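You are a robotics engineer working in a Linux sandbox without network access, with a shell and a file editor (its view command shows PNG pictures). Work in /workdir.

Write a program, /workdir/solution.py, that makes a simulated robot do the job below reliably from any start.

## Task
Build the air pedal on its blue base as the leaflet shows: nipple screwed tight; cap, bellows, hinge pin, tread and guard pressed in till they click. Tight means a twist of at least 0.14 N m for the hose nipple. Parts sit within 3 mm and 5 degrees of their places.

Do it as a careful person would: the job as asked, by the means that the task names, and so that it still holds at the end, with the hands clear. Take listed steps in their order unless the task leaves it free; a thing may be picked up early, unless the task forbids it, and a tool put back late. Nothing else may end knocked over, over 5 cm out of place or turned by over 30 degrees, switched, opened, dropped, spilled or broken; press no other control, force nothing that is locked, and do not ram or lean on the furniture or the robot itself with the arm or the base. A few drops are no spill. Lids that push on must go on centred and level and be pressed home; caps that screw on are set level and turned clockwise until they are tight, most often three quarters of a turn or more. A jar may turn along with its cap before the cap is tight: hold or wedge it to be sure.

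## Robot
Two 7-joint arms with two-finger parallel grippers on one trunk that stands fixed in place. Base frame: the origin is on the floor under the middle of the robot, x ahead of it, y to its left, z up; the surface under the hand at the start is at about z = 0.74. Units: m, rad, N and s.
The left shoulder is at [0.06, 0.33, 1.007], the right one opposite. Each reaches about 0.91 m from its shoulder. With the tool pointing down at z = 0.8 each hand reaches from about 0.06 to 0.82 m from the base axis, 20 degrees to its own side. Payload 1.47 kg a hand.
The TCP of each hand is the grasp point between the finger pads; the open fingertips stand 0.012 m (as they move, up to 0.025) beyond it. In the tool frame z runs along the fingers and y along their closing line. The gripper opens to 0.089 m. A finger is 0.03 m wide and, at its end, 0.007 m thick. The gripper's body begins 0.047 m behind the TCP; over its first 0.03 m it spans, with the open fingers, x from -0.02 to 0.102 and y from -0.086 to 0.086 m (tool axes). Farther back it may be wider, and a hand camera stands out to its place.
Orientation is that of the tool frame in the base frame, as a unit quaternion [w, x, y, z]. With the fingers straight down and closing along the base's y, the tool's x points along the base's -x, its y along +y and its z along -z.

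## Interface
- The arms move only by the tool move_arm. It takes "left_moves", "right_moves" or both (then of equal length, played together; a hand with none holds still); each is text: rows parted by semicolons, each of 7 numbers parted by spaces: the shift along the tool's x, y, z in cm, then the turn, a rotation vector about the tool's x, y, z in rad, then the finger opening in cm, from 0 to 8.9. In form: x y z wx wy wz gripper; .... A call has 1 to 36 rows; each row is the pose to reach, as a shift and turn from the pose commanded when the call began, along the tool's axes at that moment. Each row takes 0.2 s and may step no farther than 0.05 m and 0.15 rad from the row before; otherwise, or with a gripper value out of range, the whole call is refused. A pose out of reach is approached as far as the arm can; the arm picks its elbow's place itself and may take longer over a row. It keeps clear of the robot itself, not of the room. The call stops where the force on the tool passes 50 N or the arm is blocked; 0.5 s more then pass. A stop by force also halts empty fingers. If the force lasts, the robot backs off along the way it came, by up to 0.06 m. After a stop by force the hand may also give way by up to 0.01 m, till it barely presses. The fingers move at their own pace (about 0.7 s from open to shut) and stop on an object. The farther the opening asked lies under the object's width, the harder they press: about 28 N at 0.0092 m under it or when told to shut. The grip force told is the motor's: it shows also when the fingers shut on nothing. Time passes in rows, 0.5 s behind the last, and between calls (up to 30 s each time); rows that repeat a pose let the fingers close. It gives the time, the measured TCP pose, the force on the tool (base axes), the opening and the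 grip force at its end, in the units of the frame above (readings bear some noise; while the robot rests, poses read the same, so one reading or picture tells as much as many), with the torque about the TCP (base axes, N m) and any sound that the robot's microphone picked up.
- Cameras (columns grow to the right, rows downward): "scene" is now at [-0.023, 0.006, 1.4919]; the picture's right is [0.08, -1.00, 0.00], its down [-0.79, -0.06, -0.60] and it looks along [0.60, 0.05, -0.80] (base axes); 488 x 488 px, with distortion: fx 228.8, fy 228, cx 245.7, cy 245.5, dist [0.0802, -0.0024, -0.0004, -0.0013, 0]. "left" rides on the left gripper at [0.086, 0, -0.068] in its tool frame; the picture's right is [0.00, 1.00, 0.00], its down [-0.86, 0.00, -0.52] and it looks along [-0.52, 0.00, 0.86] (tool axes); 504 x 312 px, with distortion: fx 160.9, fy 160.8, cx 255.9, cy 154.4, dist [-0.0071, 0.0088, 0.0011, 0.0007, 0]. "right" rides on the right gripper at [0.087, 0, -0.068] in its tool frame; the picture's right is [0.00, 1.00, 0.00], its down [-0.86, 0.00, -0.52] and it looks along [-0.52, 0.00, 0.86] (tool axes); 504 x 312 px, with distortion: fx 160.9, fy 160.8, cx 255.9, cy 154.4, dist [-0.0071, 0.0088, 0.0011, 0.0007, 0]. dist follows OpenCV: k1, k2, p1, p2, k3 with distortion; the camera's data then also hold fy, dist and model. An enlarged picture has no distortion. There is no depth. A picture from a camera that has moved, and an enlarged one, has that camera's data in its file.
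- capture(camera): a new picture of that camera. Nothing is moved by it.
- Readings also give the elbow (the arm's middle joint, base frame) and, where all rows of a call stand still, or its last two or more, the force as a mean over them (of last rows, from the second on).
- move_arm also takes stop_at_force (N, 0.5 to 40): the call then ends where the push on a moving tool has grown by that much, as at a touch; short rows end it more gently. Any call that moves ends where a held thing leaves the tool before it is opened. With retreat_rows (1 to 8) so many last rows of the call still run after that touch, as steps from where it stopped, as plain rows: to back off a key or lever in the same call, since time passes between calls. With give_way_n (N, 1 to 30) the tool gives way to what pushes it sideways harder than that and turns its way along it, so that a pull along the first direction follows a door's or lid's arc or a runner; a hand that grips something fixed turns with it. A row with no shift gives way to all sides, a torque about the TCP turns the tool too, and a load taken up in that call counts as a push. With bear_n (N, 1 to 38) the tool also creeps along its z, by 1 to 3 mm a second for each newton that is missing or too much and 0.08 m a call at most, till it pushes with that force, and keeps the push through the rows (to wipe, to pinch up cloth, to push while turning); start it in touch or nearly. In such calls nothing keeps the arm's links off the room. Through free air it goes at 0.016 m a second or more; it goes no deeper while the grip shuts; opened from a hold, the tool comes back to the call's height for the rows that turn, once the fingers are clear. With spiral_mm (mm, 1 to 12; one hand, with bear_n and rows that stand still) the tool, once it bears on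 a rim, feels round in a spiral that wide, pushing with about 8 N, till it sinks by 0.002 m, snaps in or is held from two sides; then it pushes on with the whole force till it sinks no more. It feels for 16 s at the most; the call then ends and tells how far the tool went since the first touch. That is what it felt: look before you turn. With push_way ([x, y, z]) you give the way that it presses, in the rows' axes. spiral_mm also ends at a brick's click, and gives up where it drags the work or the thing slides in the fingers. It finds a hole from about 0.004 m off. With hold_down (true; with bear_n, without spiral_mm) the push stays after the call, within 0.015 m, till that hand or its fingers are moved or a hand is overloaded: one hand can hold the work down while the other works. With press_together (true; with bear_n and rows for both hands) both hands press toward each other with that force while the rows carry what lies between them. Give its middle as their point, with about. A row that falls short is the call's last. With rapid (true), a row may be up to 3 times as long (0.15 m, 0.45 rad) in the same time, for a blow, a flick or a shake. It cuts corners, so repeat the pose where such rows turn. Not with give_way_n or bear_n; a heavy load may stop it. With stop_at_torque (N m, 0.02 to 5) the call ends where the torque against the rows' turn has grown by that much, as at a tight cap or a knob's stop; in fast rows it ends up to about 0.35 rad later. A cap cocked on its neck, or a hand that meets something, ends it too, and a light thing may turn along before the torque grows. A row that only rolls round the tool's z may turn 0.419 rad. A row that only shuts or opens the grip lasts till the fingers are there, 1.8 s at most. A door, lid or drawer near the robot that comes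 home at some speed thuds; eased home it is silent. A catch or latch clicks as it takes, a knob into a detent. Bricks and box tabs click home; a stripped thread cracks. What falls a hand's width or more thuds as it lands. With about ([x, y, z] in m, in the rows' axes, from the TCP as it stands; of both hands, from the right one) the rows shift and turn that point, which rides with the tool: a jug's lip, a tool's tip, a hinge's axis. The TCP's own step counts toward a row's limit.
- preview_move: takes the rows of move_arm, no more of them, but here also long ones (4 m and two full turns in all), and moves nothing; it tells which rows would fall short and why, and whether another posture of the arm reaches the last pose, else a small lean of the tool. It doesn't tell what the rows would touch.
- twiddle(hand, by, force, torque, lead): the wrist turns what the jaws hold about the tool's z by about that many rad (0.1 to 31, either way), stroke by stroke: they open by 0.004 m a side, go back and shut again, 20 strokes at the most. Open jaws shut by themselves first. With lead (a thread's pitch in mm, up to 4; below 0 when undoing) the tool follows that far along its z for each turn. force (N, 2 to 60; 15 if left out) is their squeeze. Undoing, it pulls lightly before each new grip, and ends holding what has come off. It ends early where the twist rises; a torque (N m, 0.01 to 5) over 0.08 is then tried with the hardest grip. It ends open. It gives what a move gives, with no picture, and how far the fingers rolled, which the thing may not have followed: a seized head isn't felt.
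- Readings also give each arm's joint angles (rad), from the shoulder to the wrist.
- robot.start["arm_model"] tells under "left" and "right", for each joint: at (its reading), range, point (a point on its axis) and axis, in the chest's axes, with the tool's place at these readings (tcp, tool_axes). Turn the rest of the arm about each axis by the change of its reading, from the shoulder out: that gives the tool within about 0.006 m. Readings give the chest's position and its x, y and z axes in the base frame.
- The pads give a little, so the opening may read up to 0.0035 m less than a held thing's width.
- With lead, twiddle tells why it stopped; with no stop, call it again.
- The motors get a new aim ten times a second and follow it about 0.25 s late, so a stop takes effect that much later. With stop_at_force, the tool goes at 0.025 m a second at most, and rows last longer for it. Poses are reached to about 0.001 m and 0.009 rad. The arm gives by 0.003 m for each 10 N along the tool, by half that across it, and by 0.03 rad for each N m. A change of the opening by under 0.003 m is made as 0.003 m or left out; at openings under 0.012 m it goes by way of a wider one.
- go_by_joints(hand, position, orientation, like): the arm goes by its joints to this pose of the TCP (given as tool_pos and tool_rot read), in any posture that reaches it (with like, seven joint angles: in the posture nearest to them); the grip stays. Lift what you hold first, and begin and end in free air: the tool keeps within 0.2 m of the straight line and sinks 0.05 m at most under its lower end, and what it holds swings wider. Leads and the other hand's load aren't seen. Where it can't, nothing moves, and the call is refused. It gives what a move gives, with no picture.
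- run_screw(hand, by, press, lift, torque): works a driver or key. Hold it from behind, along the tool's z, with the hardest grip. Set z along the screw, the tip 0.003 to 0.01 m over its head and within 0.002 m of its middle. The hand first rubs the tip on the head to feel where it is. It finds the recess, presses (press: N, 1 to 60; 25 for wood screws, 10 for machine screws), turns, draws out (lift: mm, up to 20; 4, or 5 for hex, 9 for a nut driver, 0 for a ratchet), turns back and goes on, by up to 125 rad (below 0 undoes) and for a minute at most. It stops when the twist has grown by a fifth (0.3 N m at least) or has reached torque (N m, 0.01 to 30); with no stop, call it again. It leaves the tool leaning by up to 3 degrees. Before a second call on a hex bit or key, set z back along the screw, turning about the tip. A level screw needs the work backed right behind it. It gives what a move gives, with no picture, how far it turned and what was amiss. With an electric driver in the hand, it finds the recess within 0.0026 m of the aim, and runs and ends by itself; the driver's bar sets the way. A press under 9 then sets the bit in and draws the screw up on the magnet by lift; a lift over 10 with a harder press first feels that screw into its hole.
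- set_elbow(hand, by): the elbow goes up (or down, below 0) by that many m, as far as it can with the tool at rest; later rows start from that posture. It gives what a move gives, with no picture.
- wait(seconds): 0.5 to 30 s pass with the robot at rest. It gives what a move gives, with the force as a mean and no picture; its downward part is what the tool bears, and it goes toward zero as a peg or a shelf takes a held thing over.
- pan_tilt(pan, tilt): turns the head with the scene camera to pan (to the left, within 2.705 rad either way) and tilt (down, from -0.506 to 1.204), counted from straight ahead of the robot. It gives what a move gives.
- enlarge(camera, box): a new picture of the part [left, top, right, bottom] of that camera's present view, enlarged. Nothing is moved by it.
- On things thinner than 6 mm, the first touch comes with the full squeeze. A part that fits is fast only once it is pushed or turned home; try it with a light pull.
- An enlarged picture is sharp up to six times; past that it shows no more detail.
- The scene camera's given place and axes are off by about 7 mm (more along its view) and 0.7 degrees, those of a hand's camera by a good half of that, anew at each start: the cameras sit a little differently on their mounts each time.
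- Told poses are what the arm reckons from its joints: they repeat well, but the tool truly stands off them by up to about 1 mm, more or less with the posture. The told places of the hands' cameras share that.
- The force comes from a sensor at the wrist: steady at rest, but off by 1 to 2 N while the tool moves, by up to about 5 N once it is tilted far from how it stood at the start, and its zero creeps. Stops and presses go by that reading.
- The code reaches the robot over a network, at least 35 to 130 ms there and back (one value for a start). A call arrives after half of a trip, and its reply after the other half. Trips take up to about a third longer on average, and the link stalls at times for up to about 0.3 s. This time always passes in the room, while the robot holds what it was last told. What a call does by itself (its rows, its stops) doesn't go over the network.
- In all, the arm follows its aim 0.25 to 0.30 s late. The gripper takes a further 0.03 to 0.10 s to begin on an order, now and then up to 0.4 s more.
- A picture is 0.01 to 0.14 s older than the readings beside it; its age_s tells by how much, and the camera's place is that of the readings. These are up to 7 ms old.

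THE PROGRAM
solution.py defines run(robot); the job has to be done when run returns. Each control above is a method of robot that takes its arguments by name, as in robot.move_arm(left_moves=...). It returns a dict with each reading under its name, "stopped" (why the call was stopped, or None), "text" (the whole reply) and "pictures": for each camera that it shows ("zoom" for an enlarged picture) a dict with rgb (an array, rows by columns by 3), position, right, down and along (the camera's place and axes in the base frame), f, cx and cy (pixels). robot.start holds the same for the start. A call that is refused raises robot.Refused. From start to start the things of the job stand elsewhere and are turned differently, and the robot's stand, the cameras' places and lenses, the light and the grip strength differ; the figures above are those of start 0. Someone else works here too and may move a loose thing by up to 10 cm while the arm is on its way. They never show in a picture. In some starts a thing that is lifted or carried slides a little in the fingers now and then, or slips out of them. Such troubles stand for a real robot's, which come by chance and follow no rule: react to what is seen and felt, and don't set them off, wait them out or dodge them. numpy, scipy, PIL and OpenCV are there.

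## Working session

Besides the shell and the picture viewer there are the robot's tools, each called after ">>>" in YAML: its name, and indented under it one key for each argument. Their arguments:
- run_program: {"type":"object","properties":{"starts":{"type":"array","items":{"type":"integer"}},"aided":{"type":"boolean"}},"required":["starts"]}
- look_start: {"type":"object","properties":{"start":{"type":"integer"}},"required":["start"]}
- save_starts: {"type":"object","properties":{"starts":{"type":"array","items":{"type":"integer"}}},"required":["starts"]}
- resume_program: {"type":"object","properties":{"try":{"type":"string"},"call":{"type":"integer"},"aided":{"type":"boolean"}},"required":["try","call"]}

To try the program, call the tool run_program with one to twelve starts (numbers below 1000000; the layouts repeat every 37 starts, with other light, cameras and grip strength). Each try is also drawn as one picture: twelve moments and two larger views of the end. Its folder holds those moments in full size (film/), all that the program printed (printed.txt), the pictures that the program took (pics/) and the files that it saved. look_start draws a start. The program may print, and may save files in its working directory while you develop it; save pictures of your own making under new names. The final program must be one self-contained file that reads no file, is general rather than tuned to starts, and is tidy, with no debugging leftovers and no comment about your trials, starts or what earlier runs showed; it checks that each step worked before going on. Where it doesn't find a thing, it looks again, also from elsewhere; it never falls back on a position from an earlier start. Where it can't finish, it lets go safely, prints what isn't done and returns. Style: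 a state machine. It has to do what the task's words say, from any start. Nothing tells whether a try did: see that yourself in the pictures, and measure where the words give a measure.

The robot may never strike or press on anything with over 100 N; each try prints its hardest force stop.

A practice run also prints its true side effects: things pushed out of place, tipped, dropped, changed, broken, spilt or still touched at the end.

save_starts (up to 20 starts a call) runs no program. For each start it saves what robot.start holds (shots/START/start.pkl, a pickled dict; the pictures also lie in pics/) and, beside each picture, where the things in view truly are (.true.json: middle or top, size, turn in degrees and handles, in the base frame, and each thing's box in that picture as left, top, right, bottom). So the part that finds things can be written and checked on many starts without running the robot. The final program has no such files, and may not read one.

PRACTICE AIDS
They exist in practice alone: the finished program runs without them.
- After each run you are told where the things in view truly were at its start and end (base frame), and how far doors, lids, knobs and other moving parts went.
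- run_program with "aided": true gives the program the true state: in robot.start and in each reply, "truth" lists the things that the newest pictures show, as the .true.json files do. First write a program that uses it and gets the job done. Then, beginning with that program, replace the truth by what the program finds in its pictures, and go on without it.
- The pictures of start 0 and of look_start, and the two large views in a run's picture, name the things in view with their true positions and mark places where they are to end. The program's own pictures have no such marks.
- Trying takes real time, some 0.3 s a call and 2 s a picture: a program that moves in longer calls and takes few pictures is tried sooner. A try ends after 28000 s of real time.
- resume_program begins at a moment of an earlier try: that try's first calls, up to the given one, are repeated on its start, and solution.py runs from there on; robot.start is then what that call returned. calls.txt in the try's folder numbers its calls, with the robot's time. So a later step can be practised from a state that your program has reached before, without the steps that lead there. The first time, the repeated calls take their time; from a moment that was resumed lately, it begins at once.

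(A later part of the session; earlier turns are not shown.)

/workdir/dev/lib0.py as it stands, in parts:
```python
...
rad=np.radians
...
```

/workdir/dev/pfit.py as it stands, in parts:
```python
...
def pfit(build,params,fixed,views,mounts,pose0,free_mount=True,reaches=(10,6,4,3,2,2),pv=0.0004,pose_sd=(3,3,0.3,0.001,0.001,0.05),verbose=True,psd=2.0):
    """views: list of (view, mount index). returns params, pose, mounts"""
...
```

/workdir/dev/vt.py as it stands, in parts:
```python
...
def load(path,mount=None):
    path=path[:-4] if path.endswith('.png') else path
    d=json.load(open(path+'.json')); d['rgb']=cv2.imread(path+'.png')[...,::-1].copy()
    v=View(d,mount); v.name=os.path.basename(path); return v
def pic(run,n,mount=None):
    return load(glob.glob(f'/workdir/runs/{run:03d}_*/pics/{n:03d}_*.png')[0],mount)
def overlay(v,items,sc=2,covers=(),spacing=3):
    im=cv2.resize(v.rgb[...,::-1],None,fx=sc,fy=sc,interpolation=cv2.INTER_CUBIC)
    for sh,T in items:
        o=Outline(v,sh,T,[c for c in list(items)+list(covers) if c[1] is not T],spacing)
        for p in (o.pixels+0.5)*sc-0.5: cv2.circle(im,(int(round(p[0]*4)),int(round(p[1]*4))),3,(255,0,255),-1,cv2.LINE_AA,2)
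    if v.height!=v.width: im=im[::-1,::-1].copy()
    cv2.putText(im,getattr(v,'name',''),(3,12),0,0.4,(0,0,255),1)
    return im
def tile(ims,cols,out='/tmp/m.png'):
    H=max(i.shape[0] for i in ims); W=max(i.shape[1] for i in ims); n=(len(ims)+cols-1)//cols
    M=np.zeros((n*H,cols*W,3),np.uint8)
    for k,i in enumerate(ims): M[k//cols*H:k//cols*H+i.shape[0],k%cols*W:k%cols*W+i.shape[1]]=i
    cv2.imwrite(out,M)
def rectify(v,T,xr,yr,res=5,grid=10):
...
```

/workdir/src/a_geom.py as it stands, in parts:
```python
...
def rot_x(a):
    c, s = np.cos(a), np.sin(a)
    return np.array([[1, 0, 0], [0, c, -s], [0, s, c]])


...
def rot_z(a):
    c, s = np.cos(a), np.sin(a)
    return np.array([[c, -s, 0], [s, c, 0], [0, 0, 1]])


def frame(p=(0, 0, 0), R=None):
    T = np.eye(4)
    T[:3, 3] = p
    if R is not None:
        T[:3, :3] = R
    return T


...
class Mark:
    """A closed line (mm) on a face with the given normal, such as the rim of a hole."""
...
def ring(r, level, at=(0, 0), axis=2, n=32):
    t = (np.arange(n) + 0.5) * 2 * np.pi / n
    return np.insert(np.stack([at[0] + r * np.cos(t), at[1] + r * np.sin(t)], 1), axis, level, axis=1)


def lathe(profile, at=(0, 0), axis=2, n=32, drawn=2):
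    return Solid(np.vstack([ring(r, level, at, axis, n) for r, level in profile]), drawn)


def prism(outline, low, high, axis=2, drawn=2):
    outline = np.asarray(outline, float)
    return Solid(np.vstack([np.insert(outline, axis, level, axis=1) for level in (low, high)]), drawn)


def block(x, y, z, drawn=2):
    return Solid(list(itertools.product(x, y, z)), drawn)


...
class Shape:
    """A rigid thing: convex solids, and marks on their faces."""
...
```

>>> run_program:
  starts: [0]

```text
start 0: the program ran to its end; ended at 83 s after 66 calls; force stops 0; side effects: none; picture: runs/009_start0/film.png
truly, at the start (base frame, m): return spring middle [0.729, 0.003, 0.755], turned -79.0 degrees; return spring middle [0.673, -0.165, 0.755], turned -70.0 degrees; pedal treadle middle [0.663, 0.154, 0.753], turned 91.0 degrees; hose nipple middle [0.471, -0.1, 0.752], turned -156.0 degrees; dust cap middle [0.429, -0.05, 0.747], turned -69.0 degrees; air bellows middle [0.416, 0.058, 0.755], turned -24.0 degrees; hinge pin middle [0.51, -0.241, 0.757], turned -40.0 degrees; ribbed tread middle [0.389, 0.177, 0.746], turned 147.0 degrees; toe guard middle [0.661, 0.289, 0.765], turned -36.0 degrees; tread rest middle [0.54, 0.235, 0.748], turned -90.0 degrees; pedal base middle [0.594, 0.0, 0.763], turned -90.0 degrees; pedal parts board middle [0.54, -0.23, 0.75], turned -51.0 degrees; shaft cap middle [0.532, 0.464, 0.756], turned -90.0 degrees
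truly, at the end (base frame, m): return spring middle [0.729, 0.003, 0.755], turned -79.0 degrees; return spring middle [0.673, -0.165, 0.755], turned -70.0 degrees; pedal treadle middle [0.663, 0.154, 0.753], turned 91.0 degrees; hose nipple middle [0.471, -0.1, 0.752], turned -156.0 degrees; dust cap middle [0.429, -0.05, 0.747], turned -69.0 degrees; air bellows middle [0.416, 0.058, 0.755], turned -24.0 degrees; hinge pin middle [0.51, -0.241, 0.757], turned -40.0 degrees; ribbed tread middle [0.389, 0.177, 0.746], turned 147.0 degrees; toe guard middle [0.661, 0.289, 0.765], turned -36.0 degrees; pedal base middle [0.594, 0.0, 0.763], turned -90.0 degrees; pedal parts board middle [0.54, -0.23, 0.75], turned -51.0 degrees; leaflet middle [0.871, 0.022, 0.873], turned -89.0 degrees; belt pulley middle [0.403, 0.505, 0.749], turned -90.0 degrees; shaft cap middle [0.532, 0.464, 0.756], turned -90.0 degrees; carbon brush middle [0.47, 0.541, 0.756], turned -95.0 degrees; tread rest middle [0.54, 0.235, 0.748], turned -90.0 degrees
-0.5405] ang 0.005 F [-0.1, 0.1, 0.4] open 0.0888  
go left [0.45 0.1  0.95] err [-0.8  0.4 -0.1] ang 0.007 F [-0.3, -0.3, 0.0] open 0.0888  
go left [0.45 0.1  0.95] err [-0.3  0.4 -0.4] ang 0.008 F [-0.1, -0.2, -0.2] open 0.0888  
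go left [0.54   0.2868 0.877 ] err [-0.8    -0.5704  0.6384] ang 0.004 F [-0.4, -0.4, 0.2] open 0.0888  
go left [0.45 0.15 0.95] err [ 0.8 -0.7  0.2] ang 0.003 F [-0.4, 0.2, -0.1] open 0.0888  
real 48.654276847839355 41.2
go right [ 0.5791 -0.241   0.8882] err [ 0.8311 -1.4     0.6611] ang 0.002 F [0.9, 0.4, 0.5] open 0.0888  
go right [ 0.449  -0.1683  0.8157] err [0.8664 0.343  0.5383] ang 0.009 F [0.0, -0.5, 0.4] open 0.0888  
go right [ 0.6126 -0.1657  0.8484] err [ 0.025  -0.1887 -0.2477] ang 0.006 F [0.2, 0.5, 0.4] open 0.0888  
go right [ 0.42 -0.25  0.92] err [-0.3  0.5 -0.4] ang 0.004 F [0.2, 0.8, 0.6] open 0.0888  
go left [0.42 0.1  0.9 ] err [-0.3  0.2 -0.4] ang 0.007 F [-0.5, -0.5, -0.4] open 0.0888  
go right [ 0.42 -0.12  0.93] err [0.3 0.2 0.1] ang 0.006 F [-0.8, 0.0, 0.0] open 0.0888  
grip left 0 0.0 20.2 F [-0.2, -0.3, 0.1]  
POSE [0.4197, 0.1002, 0.8999] [-0.001, 0.002, 1.0, 0.001] 0.0 [1.475, -0.087, -0.895, 2.306, -0.087, 0.894, -2.512]
go left [0.42 0.1  0.9 ] err [0.4 0.1 0. ] ang 0.008 F [-0.2, 0.0, -0.1] open 0.0  
POSE [0.4203, 0.1, 0.8998] [0.0, 0.709, -0.705, 0.0] 0.0 [1.311, -0.073, -0.737, 2.307, -0.063, 0.888, -0.949]
grip left 4 0.04 0.1 F [-0.1, -0.2, 0.0]  
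POSE [0.4203, 0.1, 0.8998] [0.001, 0.709, -0.705, 0.001] 0.04 [1.311, -0.073, -0.737, 2.307, -0.063, 0.888, -0.949]
grip left 8.9 0.0884 0.0 F [-0.1, -0.3, 0.0]  
POSE [0.4203, 0.1, 0.8998] [0.001, 0.709, -0.705, 0.001] 0.0884 [1.311, -0.073, -0.737, 2.307, -0.063, 0.888, -0.949]
go left [0.35 0.35 1.  ] err [-0.4 -0.4  0. ] ang 0.007 F [-0.4, -0.2, 0.0] open 0.0884  
go right [ 0.42 -0.2   0.93] err [0.5 0.3 0.4] ang 0.004 F [0.1, 0.0, 0.1] open 0.0888  
[0.929, -0.29, -0.553, 2.405, -0.18, 0.993, 0.489] 75.9
[0.929, -0.29, -0.553, 2.405, -0.18, 0.993, 0.489] [0.929, -0.288, -0.552, 2.403, -0.178, 0.993, 0.49] [0.4206, -0.1995, 0.9305] 76.8 
[1.229, -0.29, -0.853, 2.405, -0.18, 0.993, 0.489] [1.114, -0.33, -0.724, 2.4, -0.257, 1.009, 0.555] [0.4203, -0.1995, 0.9305] 77.8 
[0.32900000000000007, -0.29, 0.04699999999999993, 2.405, -0.18, 0.993, 0.489] [0.457, -0.25, -0.105, 2.41, -0.03, 0.976, 0.37] [0.4204, -0.1993, 0.9305] 79.3 
[-0.25, 0.609, 0.836, 1.611, -0.483, 1.145, -2.44] [0.5999, -0.0999, 0.8996] 83.3 
real 94.98750042915344 83.3
```

```bash
cd /workdir; d=$(ls -d runs/*|tail -1); echo $d; grep -e POSE -e real -e reach $d/printed.txt | cut -c1-250; ls $d/pics/*.png | sed 's/.*\///' | tr '\n' ' '
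```

```text
runs/009_start0
go left [ 0.663  -0.0047  0.8597] err [-0.7     6.5553  1.1951] ang 0.016 F [-0.1, -0.4, 0.2] open 0.0888  left hand out of reach, approached as far as the arm can: row 5 (row 5: the arm is stretched; short by 0.007 m and 0.017 rad)
real 48.654276847839355 41.2
POSE [0.4197, 0.1002, 0.8999] [-0.001, 0.002, 1.0, 0.001] 0.0 [1.475, -0.087, -0.895, 2.306, -0.087, 0.894, -2.512]
POSE [0.4203, 0.1, 0.8998] [0.0, 0.709, -0.705, 0.0] 0.0 [1.311, -0.073, -0.737, 2.307, -0.063, 0.888, -0.949]
POSE [0.4203, 0.1, 0.8998] [0.001, 0.709, -0.705, 0.001] 0.04 [1.311, -0.073, -0.737, 2.307, -0.063, 0.888, -0.949]
POSE [0.4203, 0.1, 0.8998] [0.001, 0.709, -0.705, 0.001] 0.0884 [1.311, -0.073, -0.737, 2.307, -0.063, 0.888, -0.949]
real 94.98750042915344 83.3
000_left.png 000_right.png 000_scene.png 003_zoom.png 004_zoom.png 005_zoom.png 006_zoom.png 010_zoom.png 013_zoom.png 017_zoom.png 022_zoom.png 025_zoom.png 029_zoom.png 035_zoom.png 040_zoom.png 044_zoom.png 048_zoom.png 056_zoom.png 057_zoom.png 061_zoom.png 062_zoom.png 065_zoom.png 066_zoom.png 070_zoom.png 071_zoom.png 
```

```bash
cd /workdir; cat > /tmp/t.py <<'E'
exec(open('/workdir/dev/vt.py').read())
mr=np.array([-6.199 , -3.5645,  0.4053, -1.8704, -3.9195,  0.4336])*1e-3
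X=rot_x(np.pi/2)
def P(y): return frame([0.42,0.1+y,0.9],X)
ims=[rectify(pic(9,56,mr),P(-0.005),(-45,45),(-35,55),5,10),rectify(pic(9,61,mr),P(-0.015),(-45,45),(-35,55),5,10),rectify(pic(9,65,mr),P(-0.015),(-45,45),(-35,55),5,10),
rectify(pic(9,57,mr),P(0),(-120,105),(-30,250),2,20),rectify(pic(9,62,mr),P(0),(-110,115),(-30,250),2,20),rectify(pic(9,71,mr),P(0),(-110,115),(-30,250),2,20)]
tile(ims,3)
E
python3 /tmp/t.py
```

```text
(no output)
```

View /tmp/m.png

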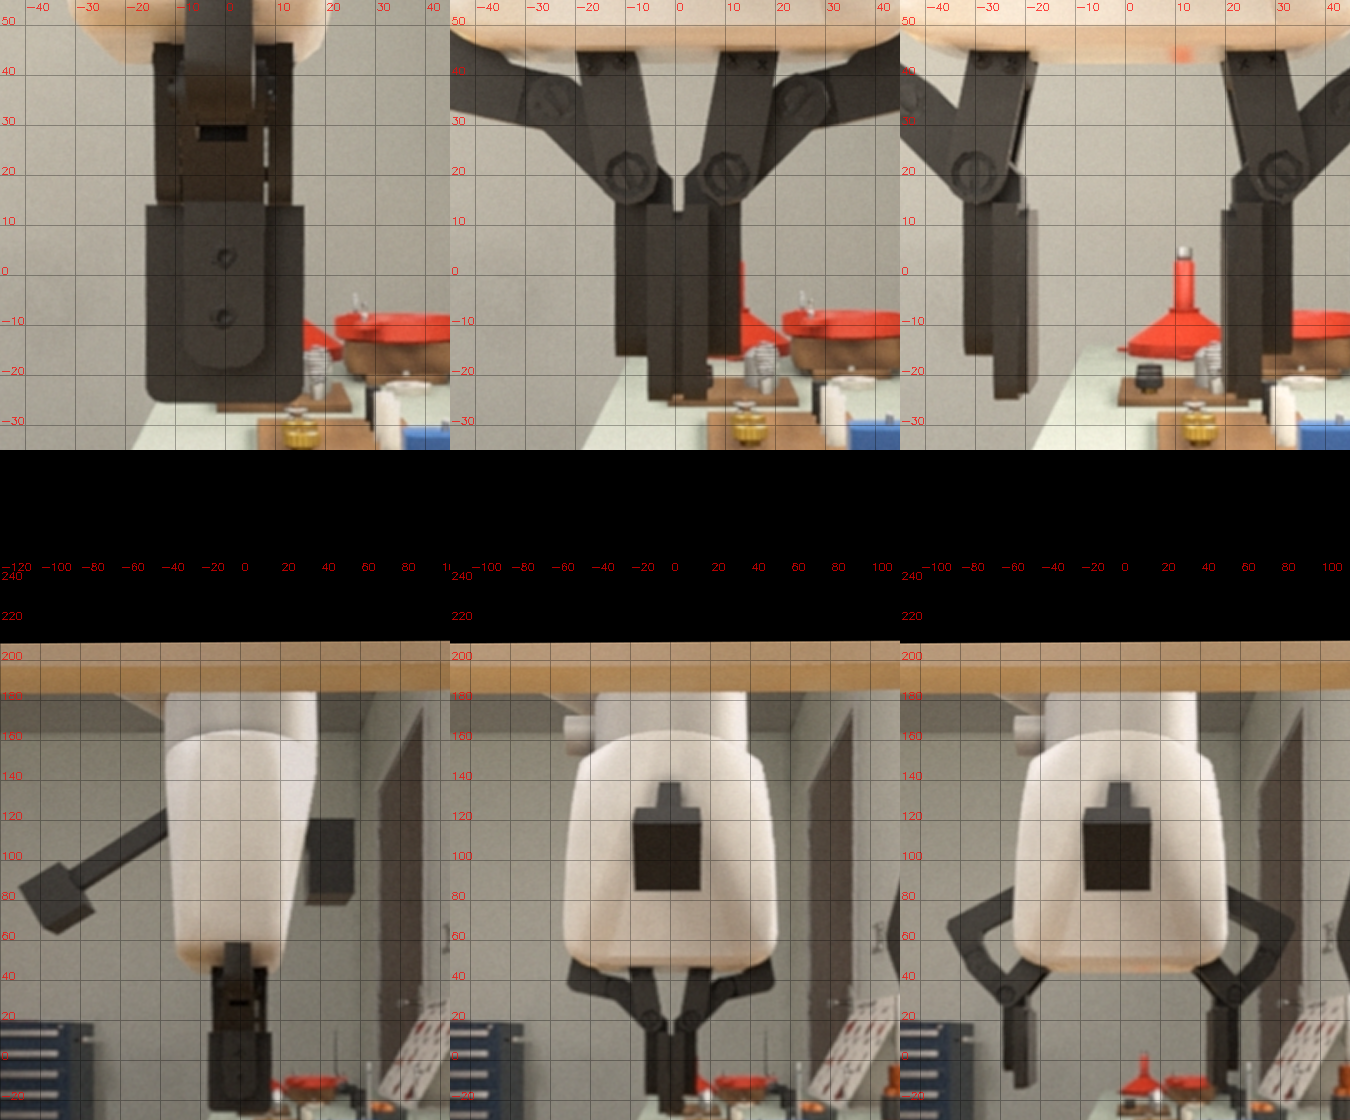

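```bash
cd /workdir; cat > /tmp/t.py <<'E'
exec(open('/workdir/dev/pfit.py').read())
ms=[np.array([ 0.6708, -1.6626,  1.6685,  0.2473,  0.4171, -1.0579])*1e-3,np.array([-6.199 , -3.5645,  0.4053, -1.8704, -3.9195,  0.4336])*1e-3]
ref=cv2.cvtColor(pic(9,6).rgb,cv2.COLOR_RGB2GRAY).astype(np.float32)
for n in (3,4,5,6):
    v=pic(9,n); print(n,v.eye,json.load(open(glob.glob(f'runs/009*/pics/{n:03d}*.json')[0]))['age_s'],cv2.phaseCorrelate(ref,cv2.cvtColor(v.rgb,cv2.COLOR_RGB2GRAY).astype(np.float32))[0])
def F(p,yaw,R=np.eye(3)): return frame(p,rot_z(rad(yaw))@R)
kw=dict(free_mount=False,verbose=False,reaches=(8,6,5,4,3,2,2))
ims=[]
def do(build,P,fixed,vs,T,sd,mi=0,n=3):
    views=[(pic(*v),mi) for v in vs]
    sh,T,_=pfit(build,P,fixed,views,ms,T,pose_sd=sd,**kw)
    ims.extend(overlay(v,[(sh,T)],1,spacing=4) for v,_ in views[:n])
def trd(x0,x1,hw,zt,er,ey,ey1,h0,h1,hr,eh,zf,zl,xl):
    S=[prism(np.vstack([[(x0,hw),(x0,-hw)],arc((x1-3,3-hw),3,-90,0,4),arc((x1-3,hw-3),3,0,90,4)]),zt-3,zt,drawn=1),block((xl-3,xl),(-hw,hw),(zl,zt-3))]
    M=[Mark(ring(hr,zt,(h,0)),UP) for h in(h0,h1)]
    for s in(1,-1):
        S+=[lathe([(er,s*ey),(er,s*ey1)],axis=1),block((er,xl-3),(s*ey,s*hw),(zf,zt-3),1)]; M.append(Mark(ring(eh,s*ey1,axis=1),[0,s,0]))
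    return Shape(S,M)
T=F([0.663,0.154,0.753],180.8)@frame([-0.051,0,0])
do(trd,dict(x0=0.5,x1=115,hw=28.7,zt=12,er=13,ey=26,ey1=29,h0=29.5,h1=85.5,hr=5,eh=5,zf=1.5,zl=-13,xl=114.5),[],[(9,10),(9,13),(9,17),(9,22),(9,25)],T,(1,1,.3,.002,.002,.05),n=5)
def spr(r,h,ri): return Shape([lathe([(r,0),(r,h)],drawn=1)],[Mark(ring(ri,h),UP)])
do(spr,dict(r=8.3,h=29,ri=5.7),[],[(9,29)],F([0.729,0.003,0.74],57),(1,1,.1,.001,.001,.05))
T=F([0.51,-0.241,0.757],-51)
ims+=[rectify(pic(9,40,ms[1]),T,(-50,50),(-30,30),5,10),pic(9,44).rgb[::-1,::-1,::-1],rectify(pic(9,48,ms[1]),F([0.54,-0.23,0.749],-51),(-80,80),(-55,55),2.8,10),rectify(pic(9,35,ms[0]),F([0.54,0.235,0.756],0),(-60,60),(-40,40),3.8,10)]
# fingers
def fing(g):
    def b(w,t,e,r,bw,bt,be,gap):
        S=[]
        for s in(1,-1):
            E=e-(55-np.sqrt(55**2-(g/2-9)**2))
            o=np.vstack([[(-w,E-38),(w,E-38)],arc((w-r,E-r),r,0,90,4),arc((r-w,E-r),r,90,180,4)])
            S+=[prism(o,s*(g/2+gap),s*(g/2+t),1,1),prism(np.vstack([[(-bw,E-40),(bw,E-40)],arc((0,E-be-bw),bw,0,180,9)]),s*(g/2+t),s*(g/2+bt),1,1)]
        return Shape(S)
    return b
TL=frame([0.4005,-0.0505,0.8995],np.diag([-1.,1,-1]))
C=frame([0.0869,-0.0003,-0.068],np.array([[0,1,0],[-0.8561,0,-0.5169],[-0.5169,0,0.8561]]).T)
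for n,g in ((76,88.8),(78,59.9),(80,30),(83,0)):
    v=pic(8,n,ms[0]); TL=v.told@inv(C)
    ims.append(overlay(v,[(fing(g)(15.5,6,25,3,8,12.5,7,0),TL)],1,spacing=4))
tile(ims,3)
E
time python3 /tmp/t.py | grep -v "mounts"
```

```text
3 [ 0.486  -0.0633  0.9718] 0.073 (2.4709964603611922, -3.7278634230918897)
4 [ 0.4859 -0.0631  0.9712] 0.077 (1.0336838834518005, -1.4391508929374766)
5 [ 0.4859 -0.063   0.9712] 0.093 (0.4509937129390664, -0.7636936373577043)
6 [ 0.4859 -0.063   0.9716] 0.076 (0.0, 0.0)
{'x0': 0.85, 'x1': 113.72, 'hw': 28.24, 'zt': 13.0, 'er': 12.39, 'ey': 25.03, 'ey1': 28.6, 'h0': 29.43, 'h1': 85.22, 'hr': 4.79, 'eh': 3.63, 'zf': 0.61, 'zl': -13.95, 'xl': 114.82}
pose [0.7141 0.155  0.7524] [   0.0252    0.0397 -179.167 ]
{'r': 8.15, 'h': 29.79, 'ri': 6.03}
pose [0.7282 0.0025 0.74  ] [ 0.0009 -0.0014 57.2153]
real	0m2.460s
user	0m2.876s
sys	0m0.513s
```

View /tmp/m.png

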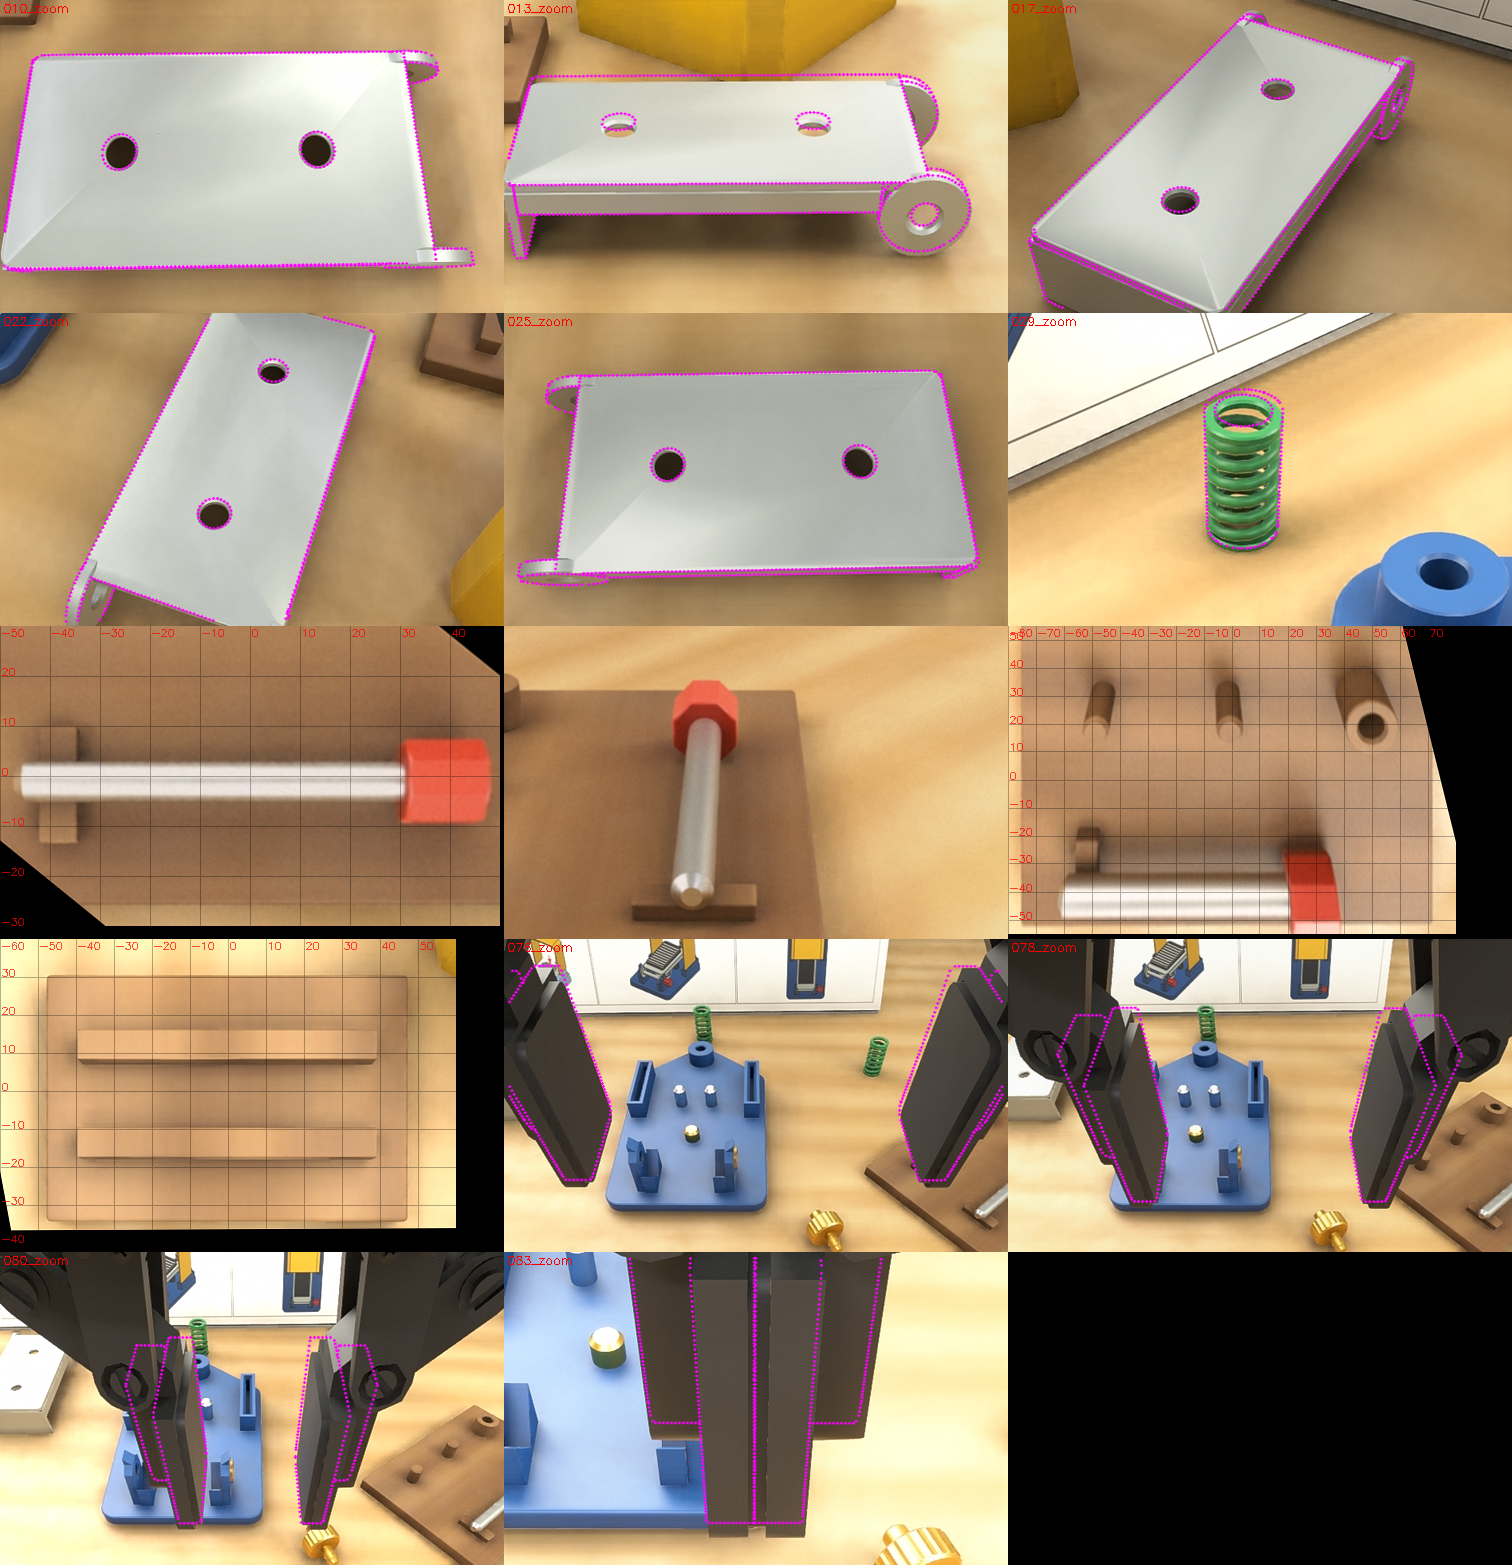

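```bash
cd /workdir; ls; ls dev src runs; cat src/a_geom.py
```

```text
dev
pics
runs
shots
solution.py
src
start0
tr.py
tr2.py
dev:
e1.py
e2.py
e3.py
e4.py
e5.py
e6.py
lib0.py
look.py
mk.sh
mont.py
pfit.py
vt.py

runs:
003_start0
004_start0
005_start0
006_start0
007_start0
008_start0
009_start0

src:
a_geom.py
import itertools

import cv2
import numpy as np
from scipy.spatial import ConvexHull
from scipy.spatial.transform import Rotation

MM = 0.001
UP = np.array([0.0, 0.0, 1.0])
rad = np.radians


# ----------------------------------------------------------------------------
# Rigid motions (4 x 4 matrices) and convex solids
# ----------------------------------------------------------------------------

def rot(w):
    return Rotation.from_rotvec(w).as_matrix()


def rotvec(R):
    return Rotation.from_matrix(R).as_rotvec()


def rot_x(a):
    c, s = np.cos(a), np.sin(a)
    return np.array([[1, 0, 0], [0, c, -s], [0, s, c]])


def rot_y(a):
    c, s = np.cos(a), np.sin(a)
    return np.array([[c, 0, s], [0, 1, 0], [-s, 0, c]])


def rot_z(a):
    c, s = np.cos(a), np.sin(a)
    return np.array([[c, -s, 0], [s, c, 0], [0, 0, 1]])


def frame(p=(0, 0, 0), R=None):
    T = np.eye(4)
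    T[:3, 3] = p
    if R is not None:
        T[:3, :3] = R
    return T


def inv(T):
    return frame(-T[:3, :3].T @ T[:3, 3], T[:3, :3].T)


def carry(T, points):
    return np.asarray(points, float) @ T[:3, :3].T + T[:3, 3]


def shifted(T, d):
    return frame(T[:3, 3] + d, T[:3, :3])


def turned(T, w, centre):
    """T turned by the rotation vector w about a point, both in the outer frame."""
    R = rot(w)
    return frame(centre + R @ (T[:3, 3] - centre), R @ T[:3, :3])


def unit(v):
    v = np.asarray(v, float)
    return v / (np.linalg.norm(v, axis=-1, keepdims=True) + 1e-12)


def heading(v):
    return np.arctan2(v[1], v[0])


def wrap(a):
    return (a + np.pi) % (2 * np.pi) - np.pi


def angle(u, v):
    return np.arccos(np.clip(unit(u) @ unit(v), -1, 1))


def swing(u, v):
    """The shortest rotation vector that takes direction u to direction v."""
    return unit(np.cross(u, v)) * angle(u, v)


class Solid:
    """A convex body given by its corners in mm. drawn: 2 all edges show, 1 its outline, 0 none."""

    def __init__(self, corners, drawn=2):
        self.corners = np.asarray(corners, float) * MM
        self.drawn = drawn
        hull = ConvexHull(self.corners)
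        eq = hull.equations
        self.planes = eq[np.unique(np.round(eq * [1, 1, 1, 100], 4) + 0.0, axis=0, return_index=True)[1]]
        i, k = np.nonzero(hull.neighbors > np.arange(len(eq))[:, None])
        j = hull.neighbors[i, k]
        bend = np.sum(eq[i, :3] * eq[j, :3], axis=1)
        i, j, k, bend = (a[bend < 0.9999] for a in (i, j, k, bend))
        self.edges = np.stack([hull.simplices[i, (k + 1) % 3], hull.simplices[i, (k + 2) % 3]], 1)
        self.sides = np.stack([eq[i, :3], eq[j, :3]], 1)
        self.sharp = bend < 0.85
        self.middle = (self.corners.min(0) + self.corners.max(0)) / 2
        self.radius = np.linalg.norm(self.corners - self.middle, axis=1).max()

    def gap(self, points):
        """How far points lie outside the solid (never overstated); negative inside."""
        return (points @ self.planes[:, :3].T + self.planes[:, 3]).max(-1)

    def hides(self, points, eye, skin=0.00015):
        a = points @ self.planes[:, :3].T + self.planes[:, 3] + skin
        b = self.planes[:, :3] @ eye + self.planes[:, 3] + skin
        t = a / np.where(np.abs(a - b) < 1e-12, 1e-12, a - b)
        enter = np.where(a > 0, np.where(b > 0, 9.0, t), 0.0).max(1)
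        leave = np.where((a <= 0) & (b > 0), t, 1.0).min(1)
        return enter < leave


class Mark:
    """A closed line (mm) on a face with the given normal, such as the rim of a hole."""

    def __init__(self, corners, normal):
        self.corners = np.asarray(corners, float) * MM
        n = len(self.corners)
        self.edges = np.stack([np.arange(n), (np.arange(n) + 1) % n], 1)
        self.normal = np.asarray(normal, float)


def ring(r, level, at=(0, 0), axis=2, n=32):
    t = (np.arange(n) + 0.5) * 2 * np.pi / n
    return np.insert(np.stack([at[0] + r * np.cos(t), at[1] + r * np.sin(t)], 1), axis, level, axis=1)


def lathe(profile, at=(0, 0), axis=2, n=32, drawn=2):
    return Solid(np.vstack([ring(r, level, at, axis, n) for r, level in profile]), drawn)


def prism(outline, low, high, axis=2, drawn=2):
    outline = np.asarray(outline, float)
    return Solid(np.vstack([np.insert(outline, axis, level, axis=1) for level in (low, high)]), drawn)


def block(x, y, z, drawn=2):
    return Solid(list(itertools.product(x, y, z)), drawn)


def arc(at, r, start, end, n=6):
    t = rad(np.linspace(start, end, n))
    return np.stack([at[0] + r * np.cos(t), at[1] + r * np.sin(t)], 1)


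class Shape:
    """A rigid thing: convex solids, and marks on their faces."""

    def __init__(self, solids, marks=()):
        self.solids, self.marks = list(solids), list(marks)
        self.corners = np.vstack([s.corners for s in self.solids + self.marks])
        self.middle = (self.corners.min(0) + self.corners.max(0)) / 2
        self.radius = np.linalg.norm(self.corners - self.middle, axis=1).max()

    def gap(self, points):
        return np.min([s.gap(points) for s in self.solids], axis=0)

    def hides(self, points, eye):
        hidden = np.zeros(len(points), bool)
        ray = unit(points - eye)
        for s in self.solids:
            near = ~hidden & (np.linalg.norm(np.cross(ray, s.middle - eye), axis=1) < s.radius)
            if near.any():
                hidden[near] = s.hides(points[near], eye)
        return hidden

    def seen_edges(self, eye):
        """Corner pairs of the edges that face the eye, and for outline edges their outward side."""
        pairs, outward, first = [], [], 0
        for s in self.solids:
            if s.drawn:
                ray = unit(eye - s.corners[s.edges[:, 0]])
                facing = np.einsum('eij,ej->ei', s.sides, ray)
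                outline = (facing[:, 0] > 0) != (facing[:, 1] > 0)
                keep = outline | ((facing > 0.05).all(1) & s.sharp & (s.drawn == 2))
                pairs.append(s.edges[keep] + first)
                outward.append((s.sides.sum(1) * outline[:, None])[keep])
            first += len(s.corners)
        for m in self.marks:
            if unit(eye - m.corners.mean(0)) @ m.normal > 0.2:
                pairs.append(m.edges + first)
                outward.append(np.zeros((len(m.edges), 3)))
            first += len(m.corners)
        return np.vstack(pairs), np.vstack(outward)


# ----------------------------------------------------------------------------
# Pictures
# ----------------------------------------------------------------------------

class View:
    """A picture with its camera. mount: the camera's error in its own axes (shift, turn)."""

    def __init__(self, data, mount=None):
        self.rgb = np.asarray(data['rgb'])
        self.height, self.width = self.rgb.shape[:2]
        axes = np.array([data['right'], data['down'], data['along']], float).T
        u, _, vt = np.linalg.svd(axes)
        self.told = frame(data['position'], u @ vt)
        self.f = np.array([data['f'], data.get('fy', data['f'])], float)
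        self.centre = np.array([data['cx'], data['cy']], float)
        self.dist = data.get('dist')
        self.remount(np.zeros(6) if mount is None else mount)
        self.smooth = cv2.GaussianBlur(self.rgb.astype(np.float32), (0, 0), 0.8)

    def remount(self, mount):
        self.pose = self.told @ frame(mount[:3], rot(mount[3:6]))
        self.eye = self.pose[:3, 3]

    def depth(self, points):
        return (np.asarray(points) - self.eye) @ self.pose[:3, 2]

    def project(self, points):
        q = (np.asarray(points) - self.eye) @ self.pose[:3, :3]
        xy = q[..., :2] / np.maximum(q[..., 2:], 1e-3)
        if self.dist is not None:
            r2 = np.minimum(np.sum(xy ** 2, -1, keepdims=True), 6.0)
            xy = xy * (1 + r2 * (self.dist[0] + r2 * self.dist[1]))
        return xy * self.f + self.centre - 0.5

    def rays(self, pixels):
        xy = bent = (np.asarray(pixels, float) + 0.5 - self.centre) / self.f
        if self.dist is not None:
            for _ in range(6):
                r2 = np.sum(xy ** 2, -1, keepdims=True)
                xy = bent / (1 + r2 * (self.dist[0] + r2 * self.dist[1]))
        return np.concatenate([xy, np.ones_like(xy[..., :1])], -1) @ self.pose[:3, :3].T

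    def on_level(self, pixels, z):
        d = self.rays(pixels)
        return self.eye + d * ((z - self.eye[2]) / np.minimum(d[..., 2:], -1e-3))

    def inside(self, pixels, margin=0):
        size = np.array([self.width, self.height])
        return ((pixels >= margin) & (pixels <= size - 1 - margin)).all(-1)

    def sample(self, image, pixels):
        p = np.asarray(pixels, np.float32)
        flat = p.reshape(len(p), -1, 2)
        out = cv2.remap(image, flat[..., 0], flat[..., 1], cv2.INTER_LINEAR, borderMode=cv2.BORDER_REPLICATE)
        return out.reshape(p.shape[:-1] + image.shape[2:])


class Outline:
    """Points along the edges of a shape that a view should show."""

    def __init__(self, view, shape, pose, covers=(), spacing=5.0):
        eye = carry(inv(pose), view.eye)
        pairs, outward = shape.seen_edges(eye)
        ends = view.project(carry(pose, shape.corners))[pairs]
        length = np.minimum(np.linalg.norm(ends[:, 1] - ends[:, 0], axis=1), 2000)
        total = np.cumsum(length)
        marks = np.arange(spacing / 2, total[-1], spacing)
        k = np.searchsorted(total, marks)
        self.pairs, self.share = pairs[k], (1 - (total[k] - marks) / length[k])[:, None]
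        self.outward = outward[k]
        along = unit(ends[k, 1] - ends[k, 0])
        self.normals = along[:, ::-1] * [1, -1]
        self.points = self.on(shape.corners)
        world = carry(pose, self.points)
        self.pixels = view.project(world)
        self.keep(view.inside(self.pixels, 4) & (view.depth(world) > 0.02))
        self.keep(~shape.hides(self.points, eye))
        for other, T in covers:
            back = inv(T)
            self.keep(~other.hides(carry(back @ pose, self.points), carry(back, view.eye)))
        beyond = view.project(carry(pose, self.points + 0.0002 * self.outward)) - self.pixels
        self.normals[np.sum(beyond * self.normals, 1) < 0] *= -1

    def on(self, corners):
        return corners[self.pairs[:, 0]] * (1 - self.share) + corners[self.pairs[:, 1]] * self.share

    def keep(self, which):
        for name in ('pairs', 'share', 'outward', 'normals', 'points', 'pixels'):
            setattr(self, name, getattr(self, name)[which])

    def search(self, view, reach):
        """Finds the nearest strong colour step across each point: sets found (pixels) and weight."""
        n = len(self.points)
        if n == 0:
            self.found, self.weight, self.offset = np.zeros((0, 2)), np.zeros(0), np.zeros(0)
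            return
        steps = np.arange(-int(np.ceil(reach)) - 2, int(np.ceil(reach)) + 3)
        along = self.normals[:, ::-1] * [1, -1]
        grid = (self.pixels[:, None, None] + steps[None, :, None, None] * self.normals[:, None, None]
                + np.array([-1.5, 0, 1.5])[None, None, :, None] * along[:, None, None])
        colour = view.sample(view.smooth, grid).mean(2)
        slope = np.linalg.norm(colour[:, 2:] - colour[:, :-2], axis=2) / 2
        mid = slope[:, 1:-1]
        peak = (mid >= slope[:, :-2]) & (mid >= slope[:, 2:])
        score = peak * np.sqrt(np.minimum(mid, 25)) * np.exp(-0.5 * (steps[2:-2] / (0.7 * reach)) ** 2)
        k, rows = score.argmax(1), np.arange(n)
        a, b, c = slope[rows, k], slope[rows, k + 1], slope[rows, k + 2]
        self.offset = steps[k + 2] + np.clip(0.5 * (a - c) / np.minimum(a - 2 * b + c, -1e-6), -0.5, 0.5)
        self.found = self.pixels + self.offset[:, None] * self.normals
        self.weight = np.clip((b - 2.5) / 8, 0, 1) * peak[rows, k]


def solve(residuals, x, weight, scale, spread, prior=None, rounds=3):
    """Robust Gauss-Newton with a Gaussian prior; returns the solution and its covariance."""
    x = np.array(x, float)
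    prior = np.zeros(len(x)) if prior is None else prior
    r = residuals(x)
    J = np.stack([(residuals(x + 1e-5 * e) - r) / 1e-5 for e in np.eye(len(x))], 1)
    step, stiff = np.zeros(len(x)), 1 / np.asarray(spread, float) ** 2
    for _ in range(rounds):
        w = weight / (1 + ((r + J @ step) / scale) ** 2) ** 2 / max(1.0, scale) ** 2
        H = J.T @ (J * w[:, None]) + np.diag(stiff)
        step = -np.linalg.solve(H, J.T @ (w * r) + stiff * (x - prior))
    return x + step, np.linalg.inv(H)
```

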